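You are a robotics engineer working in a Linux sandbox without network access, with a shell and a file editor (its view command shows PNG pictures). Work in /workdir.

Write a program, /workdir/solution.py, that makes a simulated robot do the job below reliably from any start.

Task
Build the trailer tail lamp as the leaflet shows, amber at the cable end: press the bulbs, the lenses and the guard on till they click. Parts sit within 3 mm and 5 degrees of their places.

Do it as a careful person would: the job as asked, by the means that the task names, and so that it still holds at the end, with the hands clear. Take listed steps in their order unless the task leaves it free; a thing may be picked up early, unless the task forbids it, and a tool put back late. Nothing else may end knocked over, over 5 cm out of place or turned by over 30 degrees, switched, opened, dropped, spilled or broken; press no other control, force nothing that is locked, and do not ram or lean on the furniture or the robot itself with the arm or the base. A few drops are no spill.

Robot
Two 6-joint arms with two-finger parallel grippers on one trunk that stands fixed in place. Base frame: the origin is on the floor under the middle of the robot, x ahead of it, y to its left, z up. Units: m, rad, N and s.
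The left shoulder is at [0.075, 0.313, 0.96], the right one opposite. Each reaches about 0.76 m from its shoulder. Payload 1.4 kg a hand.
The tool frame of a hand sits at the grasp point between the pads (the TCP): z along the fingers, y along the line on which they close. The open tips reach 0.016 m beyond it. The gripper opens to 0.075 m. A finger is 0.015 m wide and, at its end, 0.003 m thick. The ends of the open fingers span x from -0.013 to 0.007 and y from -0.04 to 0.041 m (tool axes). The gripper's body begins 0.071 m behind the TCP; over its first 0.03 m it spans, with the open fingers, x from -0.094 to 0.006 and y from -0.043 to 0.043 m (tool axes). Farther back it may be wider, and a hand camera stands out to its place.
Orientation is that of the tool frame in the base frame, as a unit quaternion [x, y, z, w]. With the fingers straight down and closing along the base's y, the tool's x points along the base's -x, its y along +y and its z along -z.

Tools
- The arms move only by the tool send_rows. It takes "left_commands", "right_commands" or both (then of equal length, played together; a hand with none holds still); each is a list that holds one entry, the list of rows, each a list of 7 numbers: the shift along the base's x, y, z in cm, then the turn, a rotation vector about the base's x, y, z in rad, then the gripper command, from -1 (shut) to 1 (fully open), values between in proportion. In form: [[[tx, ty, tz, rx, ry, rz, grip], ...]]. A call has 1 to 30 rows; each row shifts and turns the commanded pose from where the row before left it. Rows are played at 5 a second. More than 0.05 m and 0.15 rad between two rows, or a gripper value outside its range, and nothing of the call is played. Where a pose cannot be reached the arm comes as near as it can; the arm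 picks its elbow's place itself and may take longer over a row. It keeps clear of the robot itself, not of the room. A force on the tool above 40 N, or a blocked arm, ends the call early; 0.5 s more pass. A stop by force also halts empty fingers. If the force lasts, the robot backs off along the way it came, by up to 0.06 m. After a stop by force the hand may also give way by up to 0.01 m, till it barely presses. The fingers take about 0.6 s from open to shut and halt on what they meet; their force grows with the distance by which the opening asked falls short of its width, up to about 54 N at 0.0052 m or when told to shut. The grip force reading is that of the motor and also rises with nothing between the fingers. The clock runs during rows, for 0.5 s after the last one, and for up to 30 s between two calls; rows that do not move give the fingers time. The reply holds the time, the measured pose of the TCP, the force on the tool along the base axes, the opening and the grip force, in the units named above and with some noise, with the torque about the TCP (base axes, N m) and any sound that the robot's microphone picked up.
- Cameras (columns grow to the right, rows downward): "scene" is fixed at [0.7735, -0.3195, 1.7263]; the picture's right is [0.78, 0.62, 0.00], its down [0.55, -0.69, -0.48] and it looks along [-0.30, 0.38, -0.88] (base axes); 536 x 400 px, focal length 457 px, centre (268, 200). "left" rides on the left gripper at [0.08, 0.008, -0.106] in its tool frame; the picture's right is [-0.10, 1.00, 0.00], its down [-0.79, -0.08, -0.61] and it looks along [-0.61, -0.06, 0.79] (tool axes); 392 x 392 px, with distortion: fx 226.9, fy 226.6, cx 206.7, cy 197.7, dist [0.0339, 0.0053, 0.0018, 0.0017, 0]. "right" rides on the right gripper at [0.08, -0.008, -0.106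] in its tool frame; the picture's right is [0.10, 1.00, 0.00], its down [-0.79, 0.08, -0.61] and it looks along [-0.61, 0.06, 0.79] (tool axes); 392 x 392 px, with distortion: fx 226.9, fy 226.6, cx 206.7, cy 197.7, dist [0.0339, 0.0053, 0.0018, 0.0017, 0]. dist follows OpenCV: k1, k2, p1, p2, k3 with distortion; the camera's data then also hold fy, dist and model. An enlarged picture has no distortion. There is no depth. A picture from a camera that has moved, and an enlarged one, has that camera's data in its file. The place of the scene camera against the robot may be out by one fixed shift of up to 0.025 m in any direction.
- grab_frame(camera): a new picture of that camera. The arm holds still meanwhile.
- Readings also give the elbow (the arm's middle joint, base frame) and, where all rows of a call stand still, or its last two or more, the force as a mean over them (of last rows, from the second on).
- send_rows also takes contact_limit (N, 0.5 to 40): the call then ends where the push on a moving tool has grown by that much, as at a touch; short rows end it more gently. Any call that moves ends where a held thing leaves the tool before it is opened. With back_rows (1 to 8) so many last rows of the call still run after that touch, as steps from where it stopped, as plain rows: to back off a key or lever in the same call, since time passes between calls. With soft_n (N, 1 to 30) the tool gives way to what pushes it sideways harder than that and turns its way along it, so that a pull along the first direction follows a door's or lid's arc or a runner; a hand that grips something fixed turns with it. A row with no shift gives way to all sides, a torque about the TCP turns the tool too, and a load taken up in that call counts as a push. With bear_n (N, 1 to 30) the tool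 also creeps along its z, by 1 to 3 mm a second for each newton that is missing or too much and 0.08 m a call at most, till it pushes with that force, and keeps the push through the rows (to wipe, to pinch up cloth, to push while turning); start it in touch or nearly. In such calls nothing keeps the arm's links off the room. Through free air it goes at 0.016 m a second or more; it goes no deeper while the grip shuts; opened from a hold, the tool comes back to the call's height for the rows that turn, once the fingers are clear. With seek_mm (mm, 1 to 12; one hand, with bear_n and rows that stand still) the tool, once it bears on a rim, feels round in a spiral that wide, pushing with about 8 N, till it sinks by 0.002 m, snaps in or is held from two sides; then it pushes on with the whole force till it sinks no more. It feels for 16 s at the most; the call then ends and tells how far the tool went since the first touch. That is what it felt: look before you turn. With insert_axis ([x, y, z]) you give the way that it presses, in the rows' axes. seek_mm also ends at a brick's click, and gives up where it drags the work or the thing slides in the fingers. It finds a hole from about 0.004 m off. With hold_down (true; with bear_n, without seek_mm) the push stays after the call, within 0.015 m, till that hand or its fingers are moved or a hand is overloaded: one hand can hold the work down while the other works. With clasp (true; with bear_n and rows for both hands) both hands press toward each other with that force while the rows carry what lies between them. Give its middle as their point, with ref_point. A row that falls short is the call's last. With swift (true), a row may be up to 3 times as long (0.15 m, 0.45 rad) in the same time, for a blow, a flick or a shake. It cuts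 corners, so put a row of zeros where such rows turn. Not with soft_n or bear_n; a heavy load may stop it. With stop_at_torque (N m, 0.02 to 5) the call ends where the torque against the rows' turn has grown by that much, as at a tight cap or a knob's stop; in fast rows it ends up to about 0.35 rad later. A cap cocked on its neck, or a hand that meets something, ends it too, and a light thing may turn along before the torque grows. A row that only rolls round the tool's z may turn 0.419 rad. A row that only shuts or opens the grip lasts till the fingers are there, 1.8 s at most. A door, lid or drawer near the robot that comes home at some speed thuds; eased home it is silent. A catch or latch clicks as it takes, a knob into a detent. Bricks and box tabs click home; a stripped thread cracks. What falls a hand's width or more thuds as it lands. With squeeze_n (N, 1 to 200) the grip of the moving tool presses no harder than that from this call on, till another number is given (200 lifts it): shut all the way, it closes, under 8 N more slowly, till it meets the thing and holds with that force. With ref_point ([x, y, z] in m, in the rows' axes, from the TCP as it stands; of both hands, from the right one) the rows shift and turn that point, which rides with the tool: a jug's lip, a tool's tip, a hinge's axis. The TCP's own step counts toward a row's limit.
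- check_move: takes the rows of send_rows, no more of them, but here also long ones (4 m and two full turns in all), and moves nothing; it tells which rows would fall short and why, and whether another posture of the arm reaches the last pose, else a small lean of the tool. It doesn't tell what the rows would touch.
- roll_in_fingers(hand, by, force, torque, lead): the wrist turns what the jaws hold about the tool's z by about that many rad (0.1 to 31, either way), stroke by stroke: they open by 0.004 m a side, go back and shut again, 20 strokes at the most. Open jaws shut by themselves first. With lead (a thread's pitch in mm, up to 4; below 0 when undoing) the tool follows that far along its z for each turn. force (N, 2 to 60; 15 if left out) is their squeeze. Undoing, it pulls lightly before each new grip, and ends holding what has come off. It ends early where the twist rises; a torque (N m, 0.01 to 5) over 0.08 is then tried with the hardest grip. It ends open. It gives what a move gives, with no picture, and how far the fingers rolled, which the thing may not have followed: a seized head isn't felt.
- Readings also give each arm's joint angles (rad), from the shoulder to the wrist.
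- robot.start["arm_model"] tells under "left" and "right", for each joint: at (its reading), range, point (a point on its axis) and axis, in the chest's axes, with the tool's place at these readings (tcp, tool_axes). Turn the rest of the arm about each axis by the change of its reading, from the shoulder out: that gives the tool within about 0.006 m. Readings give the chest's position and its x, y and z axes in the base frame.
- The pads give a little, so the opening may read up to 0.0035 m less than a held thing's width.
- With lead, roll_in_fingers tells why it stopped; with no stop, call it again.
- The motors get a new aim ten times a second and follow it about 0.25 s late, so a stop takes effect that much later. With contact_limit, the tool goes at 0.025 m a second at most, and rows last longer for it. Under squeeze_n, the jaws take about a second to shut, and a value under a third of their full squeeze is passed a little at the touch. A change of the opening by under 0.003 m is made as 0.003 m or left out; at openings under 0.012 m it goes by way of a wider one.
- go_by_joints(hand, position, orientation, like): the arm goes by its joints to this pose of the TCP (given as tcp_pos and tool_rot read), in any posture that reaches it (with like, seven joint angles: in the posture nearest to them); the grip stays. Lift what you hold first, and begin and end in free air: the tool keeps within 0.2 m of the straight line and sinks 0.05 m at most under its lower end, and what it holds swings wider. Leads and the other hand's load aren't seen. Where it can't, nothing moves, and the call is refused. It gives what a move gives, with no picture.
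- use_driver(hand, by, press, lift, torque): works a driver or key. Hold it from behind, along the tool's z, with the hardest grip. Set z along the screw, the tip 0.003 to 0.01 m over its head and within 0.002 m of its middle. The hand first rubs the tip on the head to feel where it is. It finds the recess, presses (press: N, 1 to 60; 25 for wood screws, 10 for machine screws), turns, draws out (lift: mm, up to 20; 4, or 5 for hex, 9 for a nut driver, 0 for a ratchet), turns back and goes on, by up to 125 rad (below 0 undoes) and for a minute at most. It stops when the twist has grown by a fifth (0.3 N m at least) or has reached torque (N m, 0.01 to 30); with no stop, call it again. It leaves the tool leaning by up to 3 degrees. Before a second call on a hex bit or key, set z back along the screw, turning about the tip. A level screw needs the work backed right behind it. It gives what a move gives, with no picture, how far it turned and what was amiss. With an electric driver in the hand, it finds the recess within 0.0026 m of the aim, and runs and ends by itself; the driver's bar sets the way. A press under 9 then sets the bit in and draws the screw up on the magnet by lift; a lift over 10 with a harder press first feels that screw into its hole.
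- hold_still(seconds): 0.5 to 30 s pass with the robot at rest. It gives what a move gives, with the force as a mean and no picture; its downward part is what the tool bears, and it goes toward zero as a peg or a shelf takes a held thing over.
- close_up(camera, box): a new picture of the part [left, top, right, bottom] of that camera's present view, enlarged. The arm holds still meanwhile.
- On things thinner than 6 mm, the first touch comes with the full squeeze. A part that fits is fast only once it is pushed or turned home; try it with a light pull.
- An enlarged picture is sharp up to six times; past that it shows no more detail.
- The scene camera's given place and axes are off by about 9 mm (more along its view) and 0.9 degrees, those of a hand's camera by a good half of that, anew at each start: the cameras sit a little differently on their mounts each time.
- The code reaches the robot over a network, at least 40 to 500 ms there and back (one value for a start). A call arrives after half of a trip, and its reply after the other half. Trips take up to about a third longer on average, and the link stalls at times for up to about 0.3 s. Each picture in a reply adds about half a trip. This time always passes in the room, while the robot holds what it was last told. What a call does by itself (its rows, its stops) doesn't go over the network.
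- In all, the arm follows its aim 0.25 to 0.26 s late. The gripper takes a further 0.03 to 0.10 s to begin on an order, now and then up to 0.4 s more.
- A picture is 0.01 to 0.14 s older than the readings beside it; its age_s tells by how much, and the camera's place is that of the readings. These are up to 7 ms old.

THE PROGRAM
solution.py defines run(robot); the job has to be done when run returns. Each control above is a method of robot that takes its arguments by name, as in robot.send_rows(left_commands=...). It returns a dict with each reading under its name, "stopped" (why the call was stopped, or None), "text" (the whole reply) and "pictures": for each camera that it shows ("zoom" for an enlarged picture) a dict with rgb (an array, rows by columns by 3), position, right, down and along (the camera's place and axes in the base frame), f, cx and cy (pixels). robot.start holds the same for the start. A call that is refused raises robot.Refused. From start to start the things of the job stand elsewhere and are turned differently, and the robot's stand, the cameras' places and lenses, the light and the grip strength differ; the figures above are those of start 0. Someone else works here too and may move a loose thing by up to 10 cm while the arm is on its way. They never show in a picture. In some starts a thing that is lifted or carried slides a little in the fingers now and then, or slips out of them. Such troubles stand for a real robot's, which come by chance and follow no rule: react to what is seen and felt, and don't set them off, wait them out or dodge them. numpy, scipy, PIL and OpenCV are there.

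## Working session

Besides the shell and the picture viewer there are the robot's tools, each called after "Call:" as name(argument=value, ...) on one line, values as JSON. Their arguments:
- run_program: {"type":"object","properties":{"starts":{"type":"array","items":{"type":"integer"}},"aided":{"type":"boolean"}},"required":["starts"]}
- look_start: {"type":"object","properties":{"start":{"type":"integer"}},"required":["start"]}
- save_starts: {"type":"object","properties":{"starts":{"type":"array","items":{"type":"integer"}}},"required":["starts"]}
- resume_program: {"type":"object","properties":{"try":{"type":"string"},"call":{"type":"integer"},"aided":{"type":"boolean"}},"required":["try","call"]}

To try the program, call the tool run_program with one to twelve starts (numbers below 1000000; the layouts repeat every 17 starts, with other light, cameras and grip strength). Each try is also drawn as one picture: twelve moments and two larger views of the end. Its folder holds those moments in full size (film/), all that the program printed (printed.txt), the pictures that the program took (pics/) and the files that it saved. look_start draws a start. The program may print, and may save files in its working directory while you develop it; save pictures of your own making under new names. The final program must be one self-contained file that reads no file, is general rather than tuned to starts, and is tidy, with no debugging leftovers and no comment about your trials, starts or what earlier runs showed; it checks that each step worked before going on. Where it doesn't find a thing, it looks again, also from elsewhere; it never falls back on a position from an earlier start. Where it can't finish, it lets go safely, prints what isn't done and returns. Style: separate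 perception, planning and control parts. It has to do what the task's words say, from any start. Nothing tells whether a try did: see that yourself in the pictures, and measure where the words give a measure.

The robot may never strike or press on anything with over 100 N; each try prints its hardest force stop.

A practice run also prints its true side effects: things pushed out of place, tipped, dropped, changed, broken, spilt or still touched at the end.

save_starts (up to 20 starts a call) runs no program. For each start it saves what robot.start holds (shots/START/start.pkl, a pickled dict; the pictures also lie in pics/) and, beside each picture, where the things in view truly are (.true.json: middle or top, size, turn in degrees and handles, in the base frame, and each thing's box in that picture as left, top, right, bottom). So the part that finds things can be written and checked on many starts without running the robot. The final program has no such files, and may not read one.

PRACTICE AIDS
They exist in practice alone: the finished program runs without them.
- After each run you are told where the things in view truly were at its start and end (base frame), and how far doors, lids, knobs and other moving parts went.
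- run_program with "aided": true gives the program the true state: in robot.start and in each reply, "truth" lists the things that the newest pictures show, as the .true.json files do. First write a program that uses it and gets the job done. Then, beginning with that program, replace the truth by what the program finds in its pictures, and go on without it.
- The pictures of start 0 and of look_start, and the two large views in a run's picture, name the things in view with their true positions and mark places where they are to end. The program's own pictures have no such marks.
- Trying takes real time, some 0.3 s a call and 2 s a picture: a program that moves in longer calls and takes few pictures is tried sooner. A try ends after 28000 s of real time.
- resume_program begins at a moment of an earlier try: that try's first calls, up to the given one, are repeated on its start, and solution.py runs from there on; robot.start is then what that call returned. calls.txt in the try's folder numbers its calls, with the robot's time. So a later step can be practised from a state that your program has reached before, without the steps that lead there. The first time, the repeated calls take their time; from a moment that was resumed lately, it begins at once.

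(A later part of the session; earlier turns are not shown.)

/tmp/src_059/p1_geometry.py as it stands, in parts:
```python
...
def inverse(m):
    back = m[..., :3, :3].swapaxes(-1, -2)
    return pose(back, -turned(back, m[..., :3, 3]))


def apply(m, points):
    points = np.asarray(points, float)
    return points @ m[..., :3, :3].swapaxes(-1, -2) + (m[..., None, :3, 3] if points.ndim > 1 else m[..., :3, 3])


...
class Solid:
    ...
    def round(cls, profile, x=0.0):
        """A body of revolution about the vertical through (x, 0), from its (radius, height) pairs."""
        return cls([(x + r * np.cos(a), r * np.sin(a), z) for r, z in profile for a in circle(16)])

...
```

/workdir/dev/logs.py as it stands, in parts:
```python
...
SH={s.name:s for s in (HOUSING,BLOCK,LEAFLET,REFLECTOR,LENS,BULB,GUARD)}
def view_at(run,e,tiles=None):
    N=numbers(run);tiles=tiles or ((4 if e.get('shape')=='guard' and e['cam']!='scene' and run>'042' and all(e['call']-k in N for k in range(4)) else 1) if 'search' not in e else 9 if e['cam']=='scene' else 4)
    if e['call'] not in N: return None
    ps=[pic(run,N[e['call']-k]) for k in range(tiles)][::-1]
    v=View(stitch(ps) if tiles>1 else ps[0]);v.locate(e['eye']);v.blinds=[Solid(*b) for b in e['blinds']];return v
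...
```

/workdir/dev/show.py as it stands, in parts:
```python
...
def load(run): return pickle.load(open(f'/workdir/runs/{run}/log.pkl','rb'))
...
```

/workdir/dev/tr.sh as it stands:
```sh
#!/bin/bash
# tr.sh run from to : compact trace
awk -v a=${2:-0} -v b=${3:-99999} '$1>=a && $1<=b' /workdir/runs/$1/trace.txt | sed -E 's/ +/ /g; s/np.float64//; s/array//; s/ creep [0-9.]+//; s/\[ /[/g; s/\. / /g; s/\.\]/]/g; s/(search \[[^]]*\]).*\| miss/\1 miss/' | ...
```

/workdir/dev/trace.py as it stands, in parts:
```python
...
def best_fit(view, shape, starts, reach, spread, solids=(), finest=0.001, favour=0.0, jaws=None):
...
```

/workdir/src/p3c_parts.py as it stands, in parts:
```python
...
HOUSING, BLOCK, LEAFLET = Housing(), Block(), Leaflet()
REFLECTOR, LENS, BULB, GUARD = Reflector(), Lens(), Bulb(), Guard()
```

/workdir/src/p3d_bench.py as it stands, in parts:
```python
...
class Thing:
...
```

```bash
cd /workdir/dev; export OMP_NUM_THREADS=1; cat > h1.py <<'E'
from logs import *
# housing fit at hover vs at entry height, while the guard is held
for run in sorted(map(os.path.basename,glob.glob('/workdir/runs/063_*')+glob.glob('/workdir/runs/059_*'))):
    L=load(run);H=None
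    for e in L:
        if 'search' in e or not e.get('held'): continue
        if e['shape']=='housing': H=e;continue
        if e['shape']!='guard' or H is None or e['call']-H['call']>18 or any(n=='guard' for n,m in H['things']): continue
        if e.get('done')==e['call'] or H.get('last')==e['call']: continue
        H['last']=e['call']
        v=view_at(run,e)
        if v is None: continue
        sol=[s for n,m in e['things'] if n!='housing' for s in Thing(SH[n],m).solids]+Thing(GUARD,e['fit']).solids
        f=best_fit(v,HOUSING,[H['starts'][0]],0.012,[0.005]*3+[0.02]*3,sol)
        feet=np.array(GUARD.feet)+(0,0,.03)
        d=apply(inverse(f.pose)@H['fit'],feet)-feet
        g=apply(inverse(f.pose)@e['fit'],GUARD.feet)-GUARD.feet
        print(run,e['call'],'tilt %d'%np.degrees(np.arcsin(-e['tcp'][2,0])),'q %.2f -> %.2f sup %.2f'%(H['quality'],f.quality,f.support),'hover-fit error',(d*1000).round(1).ravel(),'feet',(g*1000).round(1).ravel())
E
python3 h1.py
```

```text
059_start119 714 tilt 18 q 0.71 -> 0.68 sup 0.75 hover-fit error [-0.   0.   0.3 -0.  -0.   0.2] feet [-4.3  2.4 72.4 -4.4 -4.  68. ]
059_start119 720 tilt 19 q 0.71 -> 0.60 sup 0.74 hover-fit error [0.6 0.3 0.2 0.6 0.3 0.8] feet [-0.3  0.4 36.9 -0.3 -0.7 37.3]
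059_start119 726 tilt 19 q 0.71 -> 0.56 sup 0.72 hover-fit error [0.5 0.8 0.4 0.5 0.6 0.7] feet [-0.   0.1 21.6 -0.  -0.4 22.8]
059_start120 667 tilt 9 q 0.80 -> 0.72 sup 0.76 hover-fit error [-0.1  0.   0.3 -0.1 -0.1  0.4] feet [ 1.2 -1.4 76.9  1.2 -3.8 78.7]
059_start120 673 tilt 10 q 0.80 -> 0.66 sup 0.75 hover-fit error [-0.2  0.2  0.3 -0.2  0.2  0.3] feet [-1.1  1.1 40.1 -1.1  0.  38.9]
059_start120 678 tilt 9 q 0.80 -> 0.66 sup 0.75 hover-fit error [-0.3  0.2  0.6 -0.3  0.1  0.7] feet [-0.2 -0.1 22.5 -0.2  0.3 21.7]
059_start121 754 tilt 43 q 0.26 -> 0.22 sup 0.49 hover-fit error [-0.1 -0.6  0.8 -0.1 -0.1  0.3] feet [-3.4 -4.6 74.  -3.5 -7.4 69.4]
059_start121 763 tilt 43 q 0.26 -> 0.47 sup 0.66 hover-fit error [-0.1 -2.4  2.4 -0.1  0.4  1.8] feet [ 0.8 -0.9 38.4  0.8 -1.1 39.6]
059_start121 768 tilt 43 q 0.26 -> 0.46 sup 0.64 hover-fit error [ 0.  -2.2  2.5 -0.   0.8  1.6] feet [ 0.  -1.1 22.2  0.  -0.  22.4]
059_start122 634 tilt 19 q 0.74 -> 0.71 sup 0.76 hover-fit error [-0.   0.   0.2 -0.  -0.1  0.3] feet [ 0.6 -1.2 74.2  0.5 -5.3 75.7]
059_start122 640 tilt 19 q 0.74 -> 0.63 sup 0.72 hover-fit error [0.3 0.6 0.2 0.3 0.3 0.5] feet [ 0.   0.7 37.9  0.   1.5 37.2]
059_start122 645 tilt 19 q 0.74 -> 0.60 sup 0.71 hover-fit error [ 0.3  0.4  0.3  0.3 -0.   0.1] feet [-0.   0.  21.4 -0.   0.5 21.1]
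059_start123 650 tilt 19 q 0.67 -> 0.65 sup 0.73 hover-fit error [-0.   0.   0.2 -0.  -0.1  0.4] feet [-0.  -2.3 75.4 -0.  -3.8 77.2]
059_start123 655 tilt 19 q 0.67 -> 0.60 sup 0.76 hover-fit error [ 0.   0.3 -0.   0.   0.   0.9] feet [ 1.   0.7 37.8  0.9  0.6 40.5]
059_start123 660 tilt 19 q 0.67 -> 0.54 sup 0.74 hover-fit error [-0.1  0.   0.2 -0.1  0.1  0.6] feet [-0.  -0.1 21.7 -0.   0.4 22.5]
059_start124 695 tilt 19 q 0.73 -> 0.71 sup 0.76 hover-fit error [-0.   0.   0.2 -0.   0.   0.1] feet [ 0.2 -4.2 76.4  0.2 -4.4 77. ]
059_start124 700 tilt 19 q 0.73 -> 0.60 sup 0.74 hover-fit error [-0.4  0.3 -0.1 -0.4  0.5 -0.3] feet [-0.   0.9 38.2 -0.   1.7 37.9]
059_start124 707 tilt 19 q 0.73 -> 0.59 sup 0.74 hover-fit error [-0.1  0.3  0.3 -0.1  0.6 -0.2] feet [ 0.   0.2 21.   0.   0.4 22.1]
059_start125 661 tilt 19 q 0.71 -> 0.67 sup 0.74 hover-fit error [ 0.  -0.1  0.5  0.  -0.   0.3] feet [ 1.3 -1.8 76.   1.3 -2.4 79.5]
059_start125 666 tilt 19 q 0.71 -> 0.60 sup 0.72 hover-fit error [ 0.4  0.2 -0.3  0.4  0.3  0. ] feet [-0.6  0.8 40.2 -0.6  0.2 41.6]
059_start125 672 tilt 19 q 0.71 -> 0.56 sup 0.73 hover-fit error [ 0.3  0.1  0.   0.3  0.7 -0. ] feet [-0.2  0.3 21.  -0.2  0.4 21.9]
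059_start126 601 tilt 10 q 0.78 -> 0.72 sup 0.77 hover-fit error [-0.   0.1  0.2 -0.  -0.   0.2] feet [ 0.7  1.2 76.2  0.6 -1.3 81.2]
059_start126 607 tilt 9 q 0.78 -> 0.65 sup 0.74 hover-fit error [-0.2  0.2  0.3 -0.2  0.1  0.2] feet [-0.1  0.2 37.7 -0.2 -1.1 38.5]
059_start126 612 tilt 9 q 0.78 -> 0.61 sup 0.75 hover-fit error [-0.2  0.5 -0.1 -0.2  0.2  0.1] feet [ 0.3  0.7 20.6  0.3 -0.5 21.7]
059_start127 641 tilt 9 q 0.76 -> 0.72 sup 0.78 hover-fit error [0.  0.1 0.3 0.  0.  0.1] feet [ 0.  -0.4 76.8 -0.  -3.  78.7]
059_start127 648 tilt 10 q 0.76 -> 0.66 sup 0.76 hover-fit error [-0.   0.4  0.5 -0.   0.5 -0. ] feet [ 0.1  0.7 38.8  0.1  0.1 38.1]
059_start127 653 tilt 9 q 0.76 -> 0.66 sup 0.78 hover-fit error [0.2 0.2 0.6 0.2 0.1 0.3] feet [ 0.1  0.5 22.6  0.1  0.1 21.6]
059_start128 691 tilt 33 q 0.37 -> 0.35 sup 0.68 hover-fit error [ 0.  -0.   0.5  0.   0.1 -0.2] feet [-0.9 -4.8 72.2 -0.9 -7.  76.9]
059_start128 696 tilt 33 q 0.37 -> 0.50 sup 0.68 hover-fit error [ 0.3  0.2  1.7  0.3  0.2 -0.2] feet [-0.1 -0.1 42.6 -0.1 -1.3 39.3]
059_start128 702 tilt 33 q 0.37 -> 0.49 sup 0.69 hover-fit error [ 0.3  0.3  1.8  0.3  0.3 -0.2] feet [ 0.3  0.  24.6  0.3 -0.5 20.6]
063_start129 621 tilt 9 q 0.80 -> 0.71 sup 0.76 hover-fit error [-0.   0.   0.4 -0.   0.   0.2] feet [ 0.9 -0.9 73.8  0.8 -2.3 78.1]
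063_start129 627 tilt 9 q 0.80 -> 0.65 sup 0.72 hover-fit error [-0.1  0.7  0.9 -0.1  0.8  0.4] feet [-1.3  0.5 40.2 -1.3  1.2 37.7]
063_start129 632 tilt 9 q 0.80 -> 0.64 sup 0.74 hover-fit error [-0.1  0.7  0.6 -0.1  1.1  0.3] feet [-0.3  0.  21.9 -0.3  0.4 21.3]
063_start130 630 tilt 19 q 0.74 -> 0.70 sup 0.73 hover-fit error [-0.   0.   0.2 -0.  -0.   0.2] feet [-0.5 -2.4 76.4 -0.5 -4.3 77.2]
063_start130 636 tilt 19 q 0.74 -> 0.64 sup 0.71 hover-fit error [ 0.2  0.3 -0.2  0.2  0.4 -0.2] feet [ 0.1 -0.9 38.3  0.1 -0.3 37.8]
063_start130 641 tilt 19 q 0.74 -> 0.62 sup 0.72 hover-fit error [-0.   0.5 -0.3 -0.   0.8 -0.4] feet [ 0.  -0.6 21.8  0.  -0.1 20.7]
063_start131 686 tilt 18 q 0.70 -> 0.69 sup 0.75 hover-fit error [-0.   0.1  0.1 -0.  -0.2  0.6] feet [-4.4 -0.6 75.6 -4.4 -2.3 72.8]
063_start131 692 tilt 19 q 0.70 -> 0.62 sup 0.75 hover-fit error [-0.   0.   0.4 -0.  -0.2  1.6] feet [ 0.  -0.4 38.2  0.  -1.  38.9]
063_start131 697 tilt 19 q 0.70 -> 0.58 sup 0.72 hover-fit error [ 0.1  0.2  0.4  0.1 -0.2  1.2] feet [-0.1 -0.2 22.1 -0.1 -0.2 21.5]
063_start132 716 tilt 38 q 0.24 -> 0.24 sup 0.69 hover-fit error [ 0.2  0.2 -0.3  0.2 -2.   2.5] feet [ 0.4 -2.5 71.2  0.3 -8.5 72.7]
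063_start132 722 tilt 38 q 0.24 -> 0.46 sup 0.66 hover-fit error [ 0.3 -0.8  0.9  0.3 -1.5  3. ] feet [ 0.5 -1.2 38.8  0.4 -2.4 41.4]
063_start132 728 tilt 38 q 0.24 -> 0.46 sup 0.66 hover-fit error [ 0.5 -0.6  0.9  0.5 -1.6  3.4] feet [ 0.3 -0.3 22.1  0.3 -0.8 25.7]
063_start133 807 tilt 26 q 0.64 -> 0.64 sup 0.71 hover-fit error [ 0.  -0.   0.5  0.  -0.1  0.5] feet [-12.2  -6.4  64.8 -12.3  -4.7  58.9]
063_start133 815 tilt 29 q 0.64 -> 0.60 sup 0.72 hover-fit error [0.5 0.3 0.4 0.5 0.2 0.9] feet [-0.3 -0.5 39.  -0.3  0.1 37.1]
063_start133 820 tilt 29 q 0.64 -> 0.57 sup 0.70 hover-fit error [0.2 0.4 0.4 0.2 0.5 0.5] feet [ 0.4 -0.3 21.7  0.4  0.4 20.9]
063_start134 770 tilt 20 q 0.68 -> 0.67 sup 0.74 hover-fit error [-0.   0.1  0.1 -0.  -0.2  0.7] feet [ 3.1 -0.4 73.   3.1 -1.2 75.7]
063_start134 776 tilt 20 q 0.68 -> 0.62 sup 0.72 hover-fit error [ 0.   0.4 -0.2  0.  -0.2  0.8] feet [-0.9 -0.4 38.9 -0.9  0.  37.8]
063_start134 781 tilt 20 q 0.68 -> 0.57 sup 0.71 hover-fit error [0.1 0.4 0.  0.1 0.2 0.8] feet [ 0.3 -0.  22.2  0.3  0.3 21.5]
063_start135 692 tilt 19 q 0.72 -> 0.70 sup 0.75 hover-fit error [-0.  -0.   0.3 -0.  -0.1  0.4] feet [-2.9 -0.6 69.3 -3.   0.2 67.5]
063_start135 699 tilt 19 q 0.72 -> 0.65 sup 0.74 hover-fit error [0.3 0.2 0.3 0.3 0.4 0.6] feet [-0.2 -0.6 38.9 -0.2  0.2 37.5]
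063_start135 704 tilt 19 q 0.72 -> 0.62 sup 0.73 hover-fit error [0.5 0.4 0.1 0.5 0.8 0.8] feet [ 0.2 -0.4 22.   0.2  0.1 20.6]
063_start136 678 tilt 18 q 0.70 -> 0.68 sup 0.74 hover-fit error [-0.   0.1  0.  -0.  -0.1  0.4] feet [-6.   0.2 69.6 -6.1 -5.7 65.4]
063_start136 685 tilt 19 q 0.70 -> 0.61 sup 0.75 hover-fit error [0.1 0.5 0.7 0.1 0.1 1.7] feet [ 0.8  1.2 40.   0.8 -0.4 41.3]
063_start136 690 tilt 19 q 0.70 -> 0.58 sup 0.74 hover-fit error [0.1 0.3 1.4 0.1 0.3 2.1] feet [-0.1  0.5 23.4 -0.1 -0.7 23.1]
063_start137 759 tilt 19 q 0.74 -> 0.71 sup 0.75 hover-fit error [-0.   0.   0.3 -0.  -0.   0.3] feet [-0.  -2.4 77.3 -0.  -3.  78.8]
063_start137 764 tilt 19 q 0.74 -> 0.64 sup 0.72 hover-fit error [-0.1  0.2  1.  -0.1  0.2  0.5] feet [ 0.1 -0.4 40.1  0.1 -0.9 39.9]
063_start137 770 tilt 19 q 0.74 -> 0.62 sup 0.72 hover-fit error [-0.2  0.6  0.7 -0.2  0.1  0.3] feet [ 0.2  0.4 22.   0.2  0.2 21.4]
063_start138 768 tilt 56 q 0.09 -> 0.08 sup 0.71 hover-fit error [ 0.1  1.3 -0.3  0.  -1.5  0.4] feet [ -2.9  -4.9  71.9  -3.1 -12.2  67. ]
063_start138 775 tilt 57 q 0.09 -> 0.19 sup 0.50 hover-fit error [-0.4  3.8  0.4 -0.5 -2.1 -1.9] feet [-1.4  5.5 38.2 -1.5 -1.9 36.1]
063_start138 783 tilt 56 q 0.07 -> 0.08 sup 0.78 hover-fit error [-0.1  0.3 -0.  -0.1 -0.4 -0. ] feet [-3.1 -4.9 73.4 -3.2 -9.8 70.4]
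063_start138 790 tilt 57 q 0.07 -> 0.22 sup 0.63 hover-fit error [-0.1  1.5  2.  -0.1 -0.3 -2.9] feet [ 0.2  2.6 40.4  0.1 -1.4 36.6]
063_start138 798 tilt 56 q 0.08 -> 0.09 sup 0.73 hover-fit error [-0.   0.3 -0.2 -0.  -0.8  0.5] feet [ -3.5  -4.9  72.5  -3.6 -10.4  67.6]
063_start138 803 tilt 56 q 0.08 -> 0.22 sup 0.57 hover-fit error [-0.   3.1  0.3 -0.1 -1.8 -1.8] feet [ 1.   1.2 39.8  1.  -2.9 37.9]
063_start138 811 tilt 56 q 0.09 -> 0.08 sup 0.68 hover-fit error [-0.   0.8 -0.2 -0.  -1.   0.3] feet [ -3.7  -5.1  72.2  -3.8 -11.3  67.3]
063_start138 816 tilt 57 q 0.09 -> 0.19 sup 0.51 hover-fit error [ 0.1  3.   0.4  0.  -1.9 -1.6] feet [ 0.9  3.8 39.1  0.8 -0.1 37.7]
063_start138 823 tilt 48 q 0.09 -> 0.00 sup 0.00 hover-fit error [-0.1  0.8  0.6 -0.1  0.4  1.3] feet [-175.6  139.3   53.7 -176.4  117.2   55.1]
063_start138 856 tilt 38 q 0.24 -> 0.25 sup 0.63 hover-fit error [ 0.4 -0.5  0.1  0.4 -1.   2.6] feet [ -2.8  -5.3  69.5  -2.9 -14.3  68.5]
063_start138 862 tilt 38 q 0.24 -> 0.35 sup 0.60 hover-fit error [ 0.7 -1.8  2.5  0.7 -0.2  3.2] feet [ 2.1 -4.5 40.5  2.1 -2.  44.2]
063_start138 870 tilt 37 q 0.34 -> 0.31 sup 0.54 hover-fit error [-0.1 -0.7  0.9 -0.1 -0.   0.2] feet [ -3.1  -7.   64.5  -3.2 -14.4  62.3]
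063_start138 876 tilt 37 q 0.34 -> 0.34 sup 0.68 hover-fit error [-0.1 -0.8  1.9 -0.2  4.8 -3.6] feet [ 0.3  1.1 38.3  0.2  6.  33.3]
063_start138 881 tilt 38 q 0.34 -> 0.45 sup 0.68 hover-fit error [ 0.3 -1.8  2.7  0.3 -0.2  2.3] feet [ 0.6 -0.1 23.   0.6  0.3 24. ]
```

```bash
cd /workdir/dev; W=330 ./tr.sh 063_start133 425 470; echo; W=200 ./tr.sh 063_start133 165 225
```

```text
 430 miss 0.8/1.8 1.0/0.3 0.9/0.8 1.1/-0.5 0.7/-0.4 |
 430 fit bulb sup 0.94 q 0.87 [-0.3 -0.1 0.1] [0 2 0]
 430 in hand [0.5 -0.1 0.7 -25 -3.3 8.2]
 435 miss v 0.6/1.4 0.5/1.4 0.8/1.3 1.0/1.4
 435 fit bulb sup 0.92 q 0.73 [-0.2 -0.2 0 ] [6 11 0]
 435 in hand [0.5 -0.1 0.7 -25 -3.3 8.2]
 438 miss 1.0/1.4 1.0/1.5 1.0/1.5
 438 PRESS left cost 0.8 tilt 42 az -49 at [553 10 786] w 0
 440 scene guard 0.80 [-0.4 -0.9 0.5]
 441 fit housing sup 0.83 q 0.25 [1.3 0.1 1.1] [8 6 -11]
 442 fit bulb sup 0.77 q 0.65 [-0.2 0.7 -0.2] [-24 10 -1]
 442 fit bulb sup 0.43 q 0.44 [-1.2 -1.5 -0.2] [18 -32 405]
 442 fit bulb sup 0.34 q 0.46 [-3.8 -2.5 -1.4] [22 -43 425]
 442 fit bulb sup 0.30 q 0.37 [11.4 -18.1 -3.3] [11 -26 2872]
 442 fit bulb sup 0.56 q 0.57 [9.2 -11 -2.3] [-0 4 3134]
 442 fit bulb sup 0.49 q 0.49 [4.5 -5.2 1.1] [17 -6 3123]
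 443 shut 0.0
 455 miss 2.9/6.5 1.9/-0.4 0.9/1.3 1.7/-0.2 0.3/-0.9 |
 455 TEXT ['stopped in row 4 (left hand): the force on the tool passed its limit at 40 N (the readings are from after the stop); the commanded pose is now the measured one']
 455 !!! SETBACK the left arm was stopped: stopped in row 4 (left hand): the force on the tool passed its limit at 40 N (the readings are from after the stop); the commanded pose is now the measured one
 455 PRESS left cost 0.8 tilt 42 az -15 at [554 9 786] w 0
 457 scene guard 0.85 [0.2 0.4 -1.1]
 458 fit housing sup 0.64 q 0.24 [-3.5 6.1 0.9] [4 -0 5]
 459 fit bulb sup 0.85 q 0.66 [-0.4 0.2 -1.2] [-6 21 -0]
 459 fit bulb sup 0.49 q 0.47 [-3.2 -2.4 -1.3] [8 -10 399]
 459 fit bulb sup 0.42 q 0.40 [-3.7 -11.5 -1.2] [17 7 1188]
 459 fit bulb sup 0.28 q 0.32 [-2.6 -6.7 0.9] [16 -21 826]
 459 fit bulb sup 0.47 q 0.45 [10.7 -8.1 -2.3] [60 -39 -2592]
 459 fit bulb sup 0.55 q 0.52 [5.2 -3.4 1 ] [9 1 -2622]
 460 shut 0.0
 470 miss 5.5/20.7 1.2/0.4 1.2/0.9 0.6/-0.3 |
 470 push 1.4,-0.2,-0.8(-0,0,5) 1.4,-0.7,-1.4(1,-1,8) 6.0,-2.1,-5.4(-1,1,8) 7.1,-1.0,-7.7(1,-0,11) 8.7,-2.7,-4.3(-2,2,0)

 165 miss 0.5/-0.7 |
 165 fit reflector sup 0.93 q 0.89 [-0.1 -0.1 1 ] [-1 3 0]
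 168 miss v 0.5/0.1 0.5/0.1
 168 shut 45.1
 170 fit reflector sup 0.92 q 0.89 [-0.1 -0.3 -0.2] [-10 11 0]
 170 in hand [0.7 -0 -0 -8 -12.5 -3.4]
 170 PUT left cost 1.5 tilt -27 az -149 at [554 10 769] w 46
 173 scene guard 0.90 [0.2 0.1 -0.2]
 174 fit housing sup 0.69 q 0.57 [-0.7 3.8 2.6] [-8 -15 16]
 175 fit reflector sup 0.90 q 0.86 [1.1 0.7 -1.9] [20 -43 -0]
 175 in hand [1.8 0 -1.6 -4.2 -59.9 -1.7]
 178 miss 1.2/8.6 0.5/-0.8 |
 178 fit reflector sup 0.98 q 0.88 [0.8 0.6 -4 ] [12 -14 0]
 178 in hand [0 0 0 0 0 0]
 178 PUT left cost 1.9 tilt -23 az -148 at [554 14 769] w 46
 180 fit housing sup 0.59 q 0.54 [-0.4 4 4.2] [-2 -21 12]
 181 fit reflector sup 0.96 q 0.91 [-0 0 -0.1] [-6 -3 0]
 181 in hand [0 0 0 0 0 0]
 184 miss 2.3/7.5 0.2/0.5 |
 184 fit reflector sup 0.98 q 0.89 [-0.1 0 -0.1] [-4 -2 -0]
 184 in hand [0 0 0 0 0 0]
 188 miss v 0.1/1.2 0.2/1.1 0.2/1.0 0.2/1.0
 188 fit reflector sup 0.95 q 0.88 [-0.1 0.1 -0.1] [-1 2 -0]
 188 in hand [0 0 0 0 0 0]
 192 miss 0.2/1.0 1.7/1.4 1.7/1.4
 192 fit housing sup 0.53 q 0.53 [1.2 -4.9 3.4] [-6 -19 -17]
 193 fit reflector sup 0.21 q 0.46 [-1.7 6.2 2.6] [-1 0 -65]
 193 inspect False
 194 fit housing sup 0.56 q 0.52 [-0.5 0.1 2.4] [-1 -15 -2]
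 195 fit reflector sup 0.31 q 0.53 [0.7 6.7 4.4] [-1 1 -4]
 195 inspect False
 195 !!! TAKE BACK
 195 FETCH None
 195 CLEAR None
 195 !!! LOST reflector [554.1 13.1 761 ]
 195 !!! SETBACK no reflector for this place can be taken
 203 search [546 5 760] miss ['reflector'] cpu 3
 224 tops 3 [('0.79', ([96., 8., 45]), 4)] cpu 45
 224 FETCH right cost 0.2 tilt 46 az 66 at [556 23 774] w 46
```

```bash
cd /workdir/runs; grep -B8 -A6 "passed its limit" 050_start115/trace.txt | sed -E 's/ +/ /g' | cut -c1-420 | head -30
```

```text
 482 scene guard 0.86 [ 0.1 -0.1 -0.6]
 483 fit housing sup 0.76 q 0.37 [ 1.1 -1. -0.7] [-1. -1. -1.] creep 0.2
 484 fit bulb sup 0.77 q 0.65 [ 0.2 0.2 -0.4] [4. 7. 0.] creep 0.2
 484 fit bulb sup 0.52 q 0.51 [ 3.1 -10.8 -1.6] [ 33. -2. -2364.] creep 0.2
 484 fit bulb sup 0.47 q 0.49 [-10.5 -3.2 -0.5] [-39. 18. 763.] creep 0.2
 484 fit bulb sup 0.32 q 0.33 [-11.2 -5.3 0.6] [ 21. 21. 762.] creep 0.2
 485 shut 0.0
 494 miss 3.5/12.3 0.6/0.9 |
 494 TEXT ['heard: snap', 'stopped in row 2 (right hand): the force on the tool passed its limit at 40 N (the readings are from after the stop); the commanded pose is now the measured one']
 494 !!! SETBACK the right arm was stopped: stopped in row 2 (right hand): the force on the tool passed its limit at 40 N (the readings are from after the stop); the commanded pose is now the measured one
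 494 === FIT lens amber -0.102 t=1064
 494 FETCH right cost 0.5 tilt 32 az -39 at [ 418. -543. 740.] w 56
 497 fit lens sup 0.77 q 0.84 [0. 0.2 0.6] [ -5. -5. -26.] creep 0.4
 501 miss 1.9/2.3 1.1/-1.5 0.2/-0.8 |
 501 fit lens sup 0.79 q 0.84 [0.2 0.3 0.8] [ -3. -6. -15.] creep 0.2
 504 miss v 0.3/0.2 0.3/0.2
```

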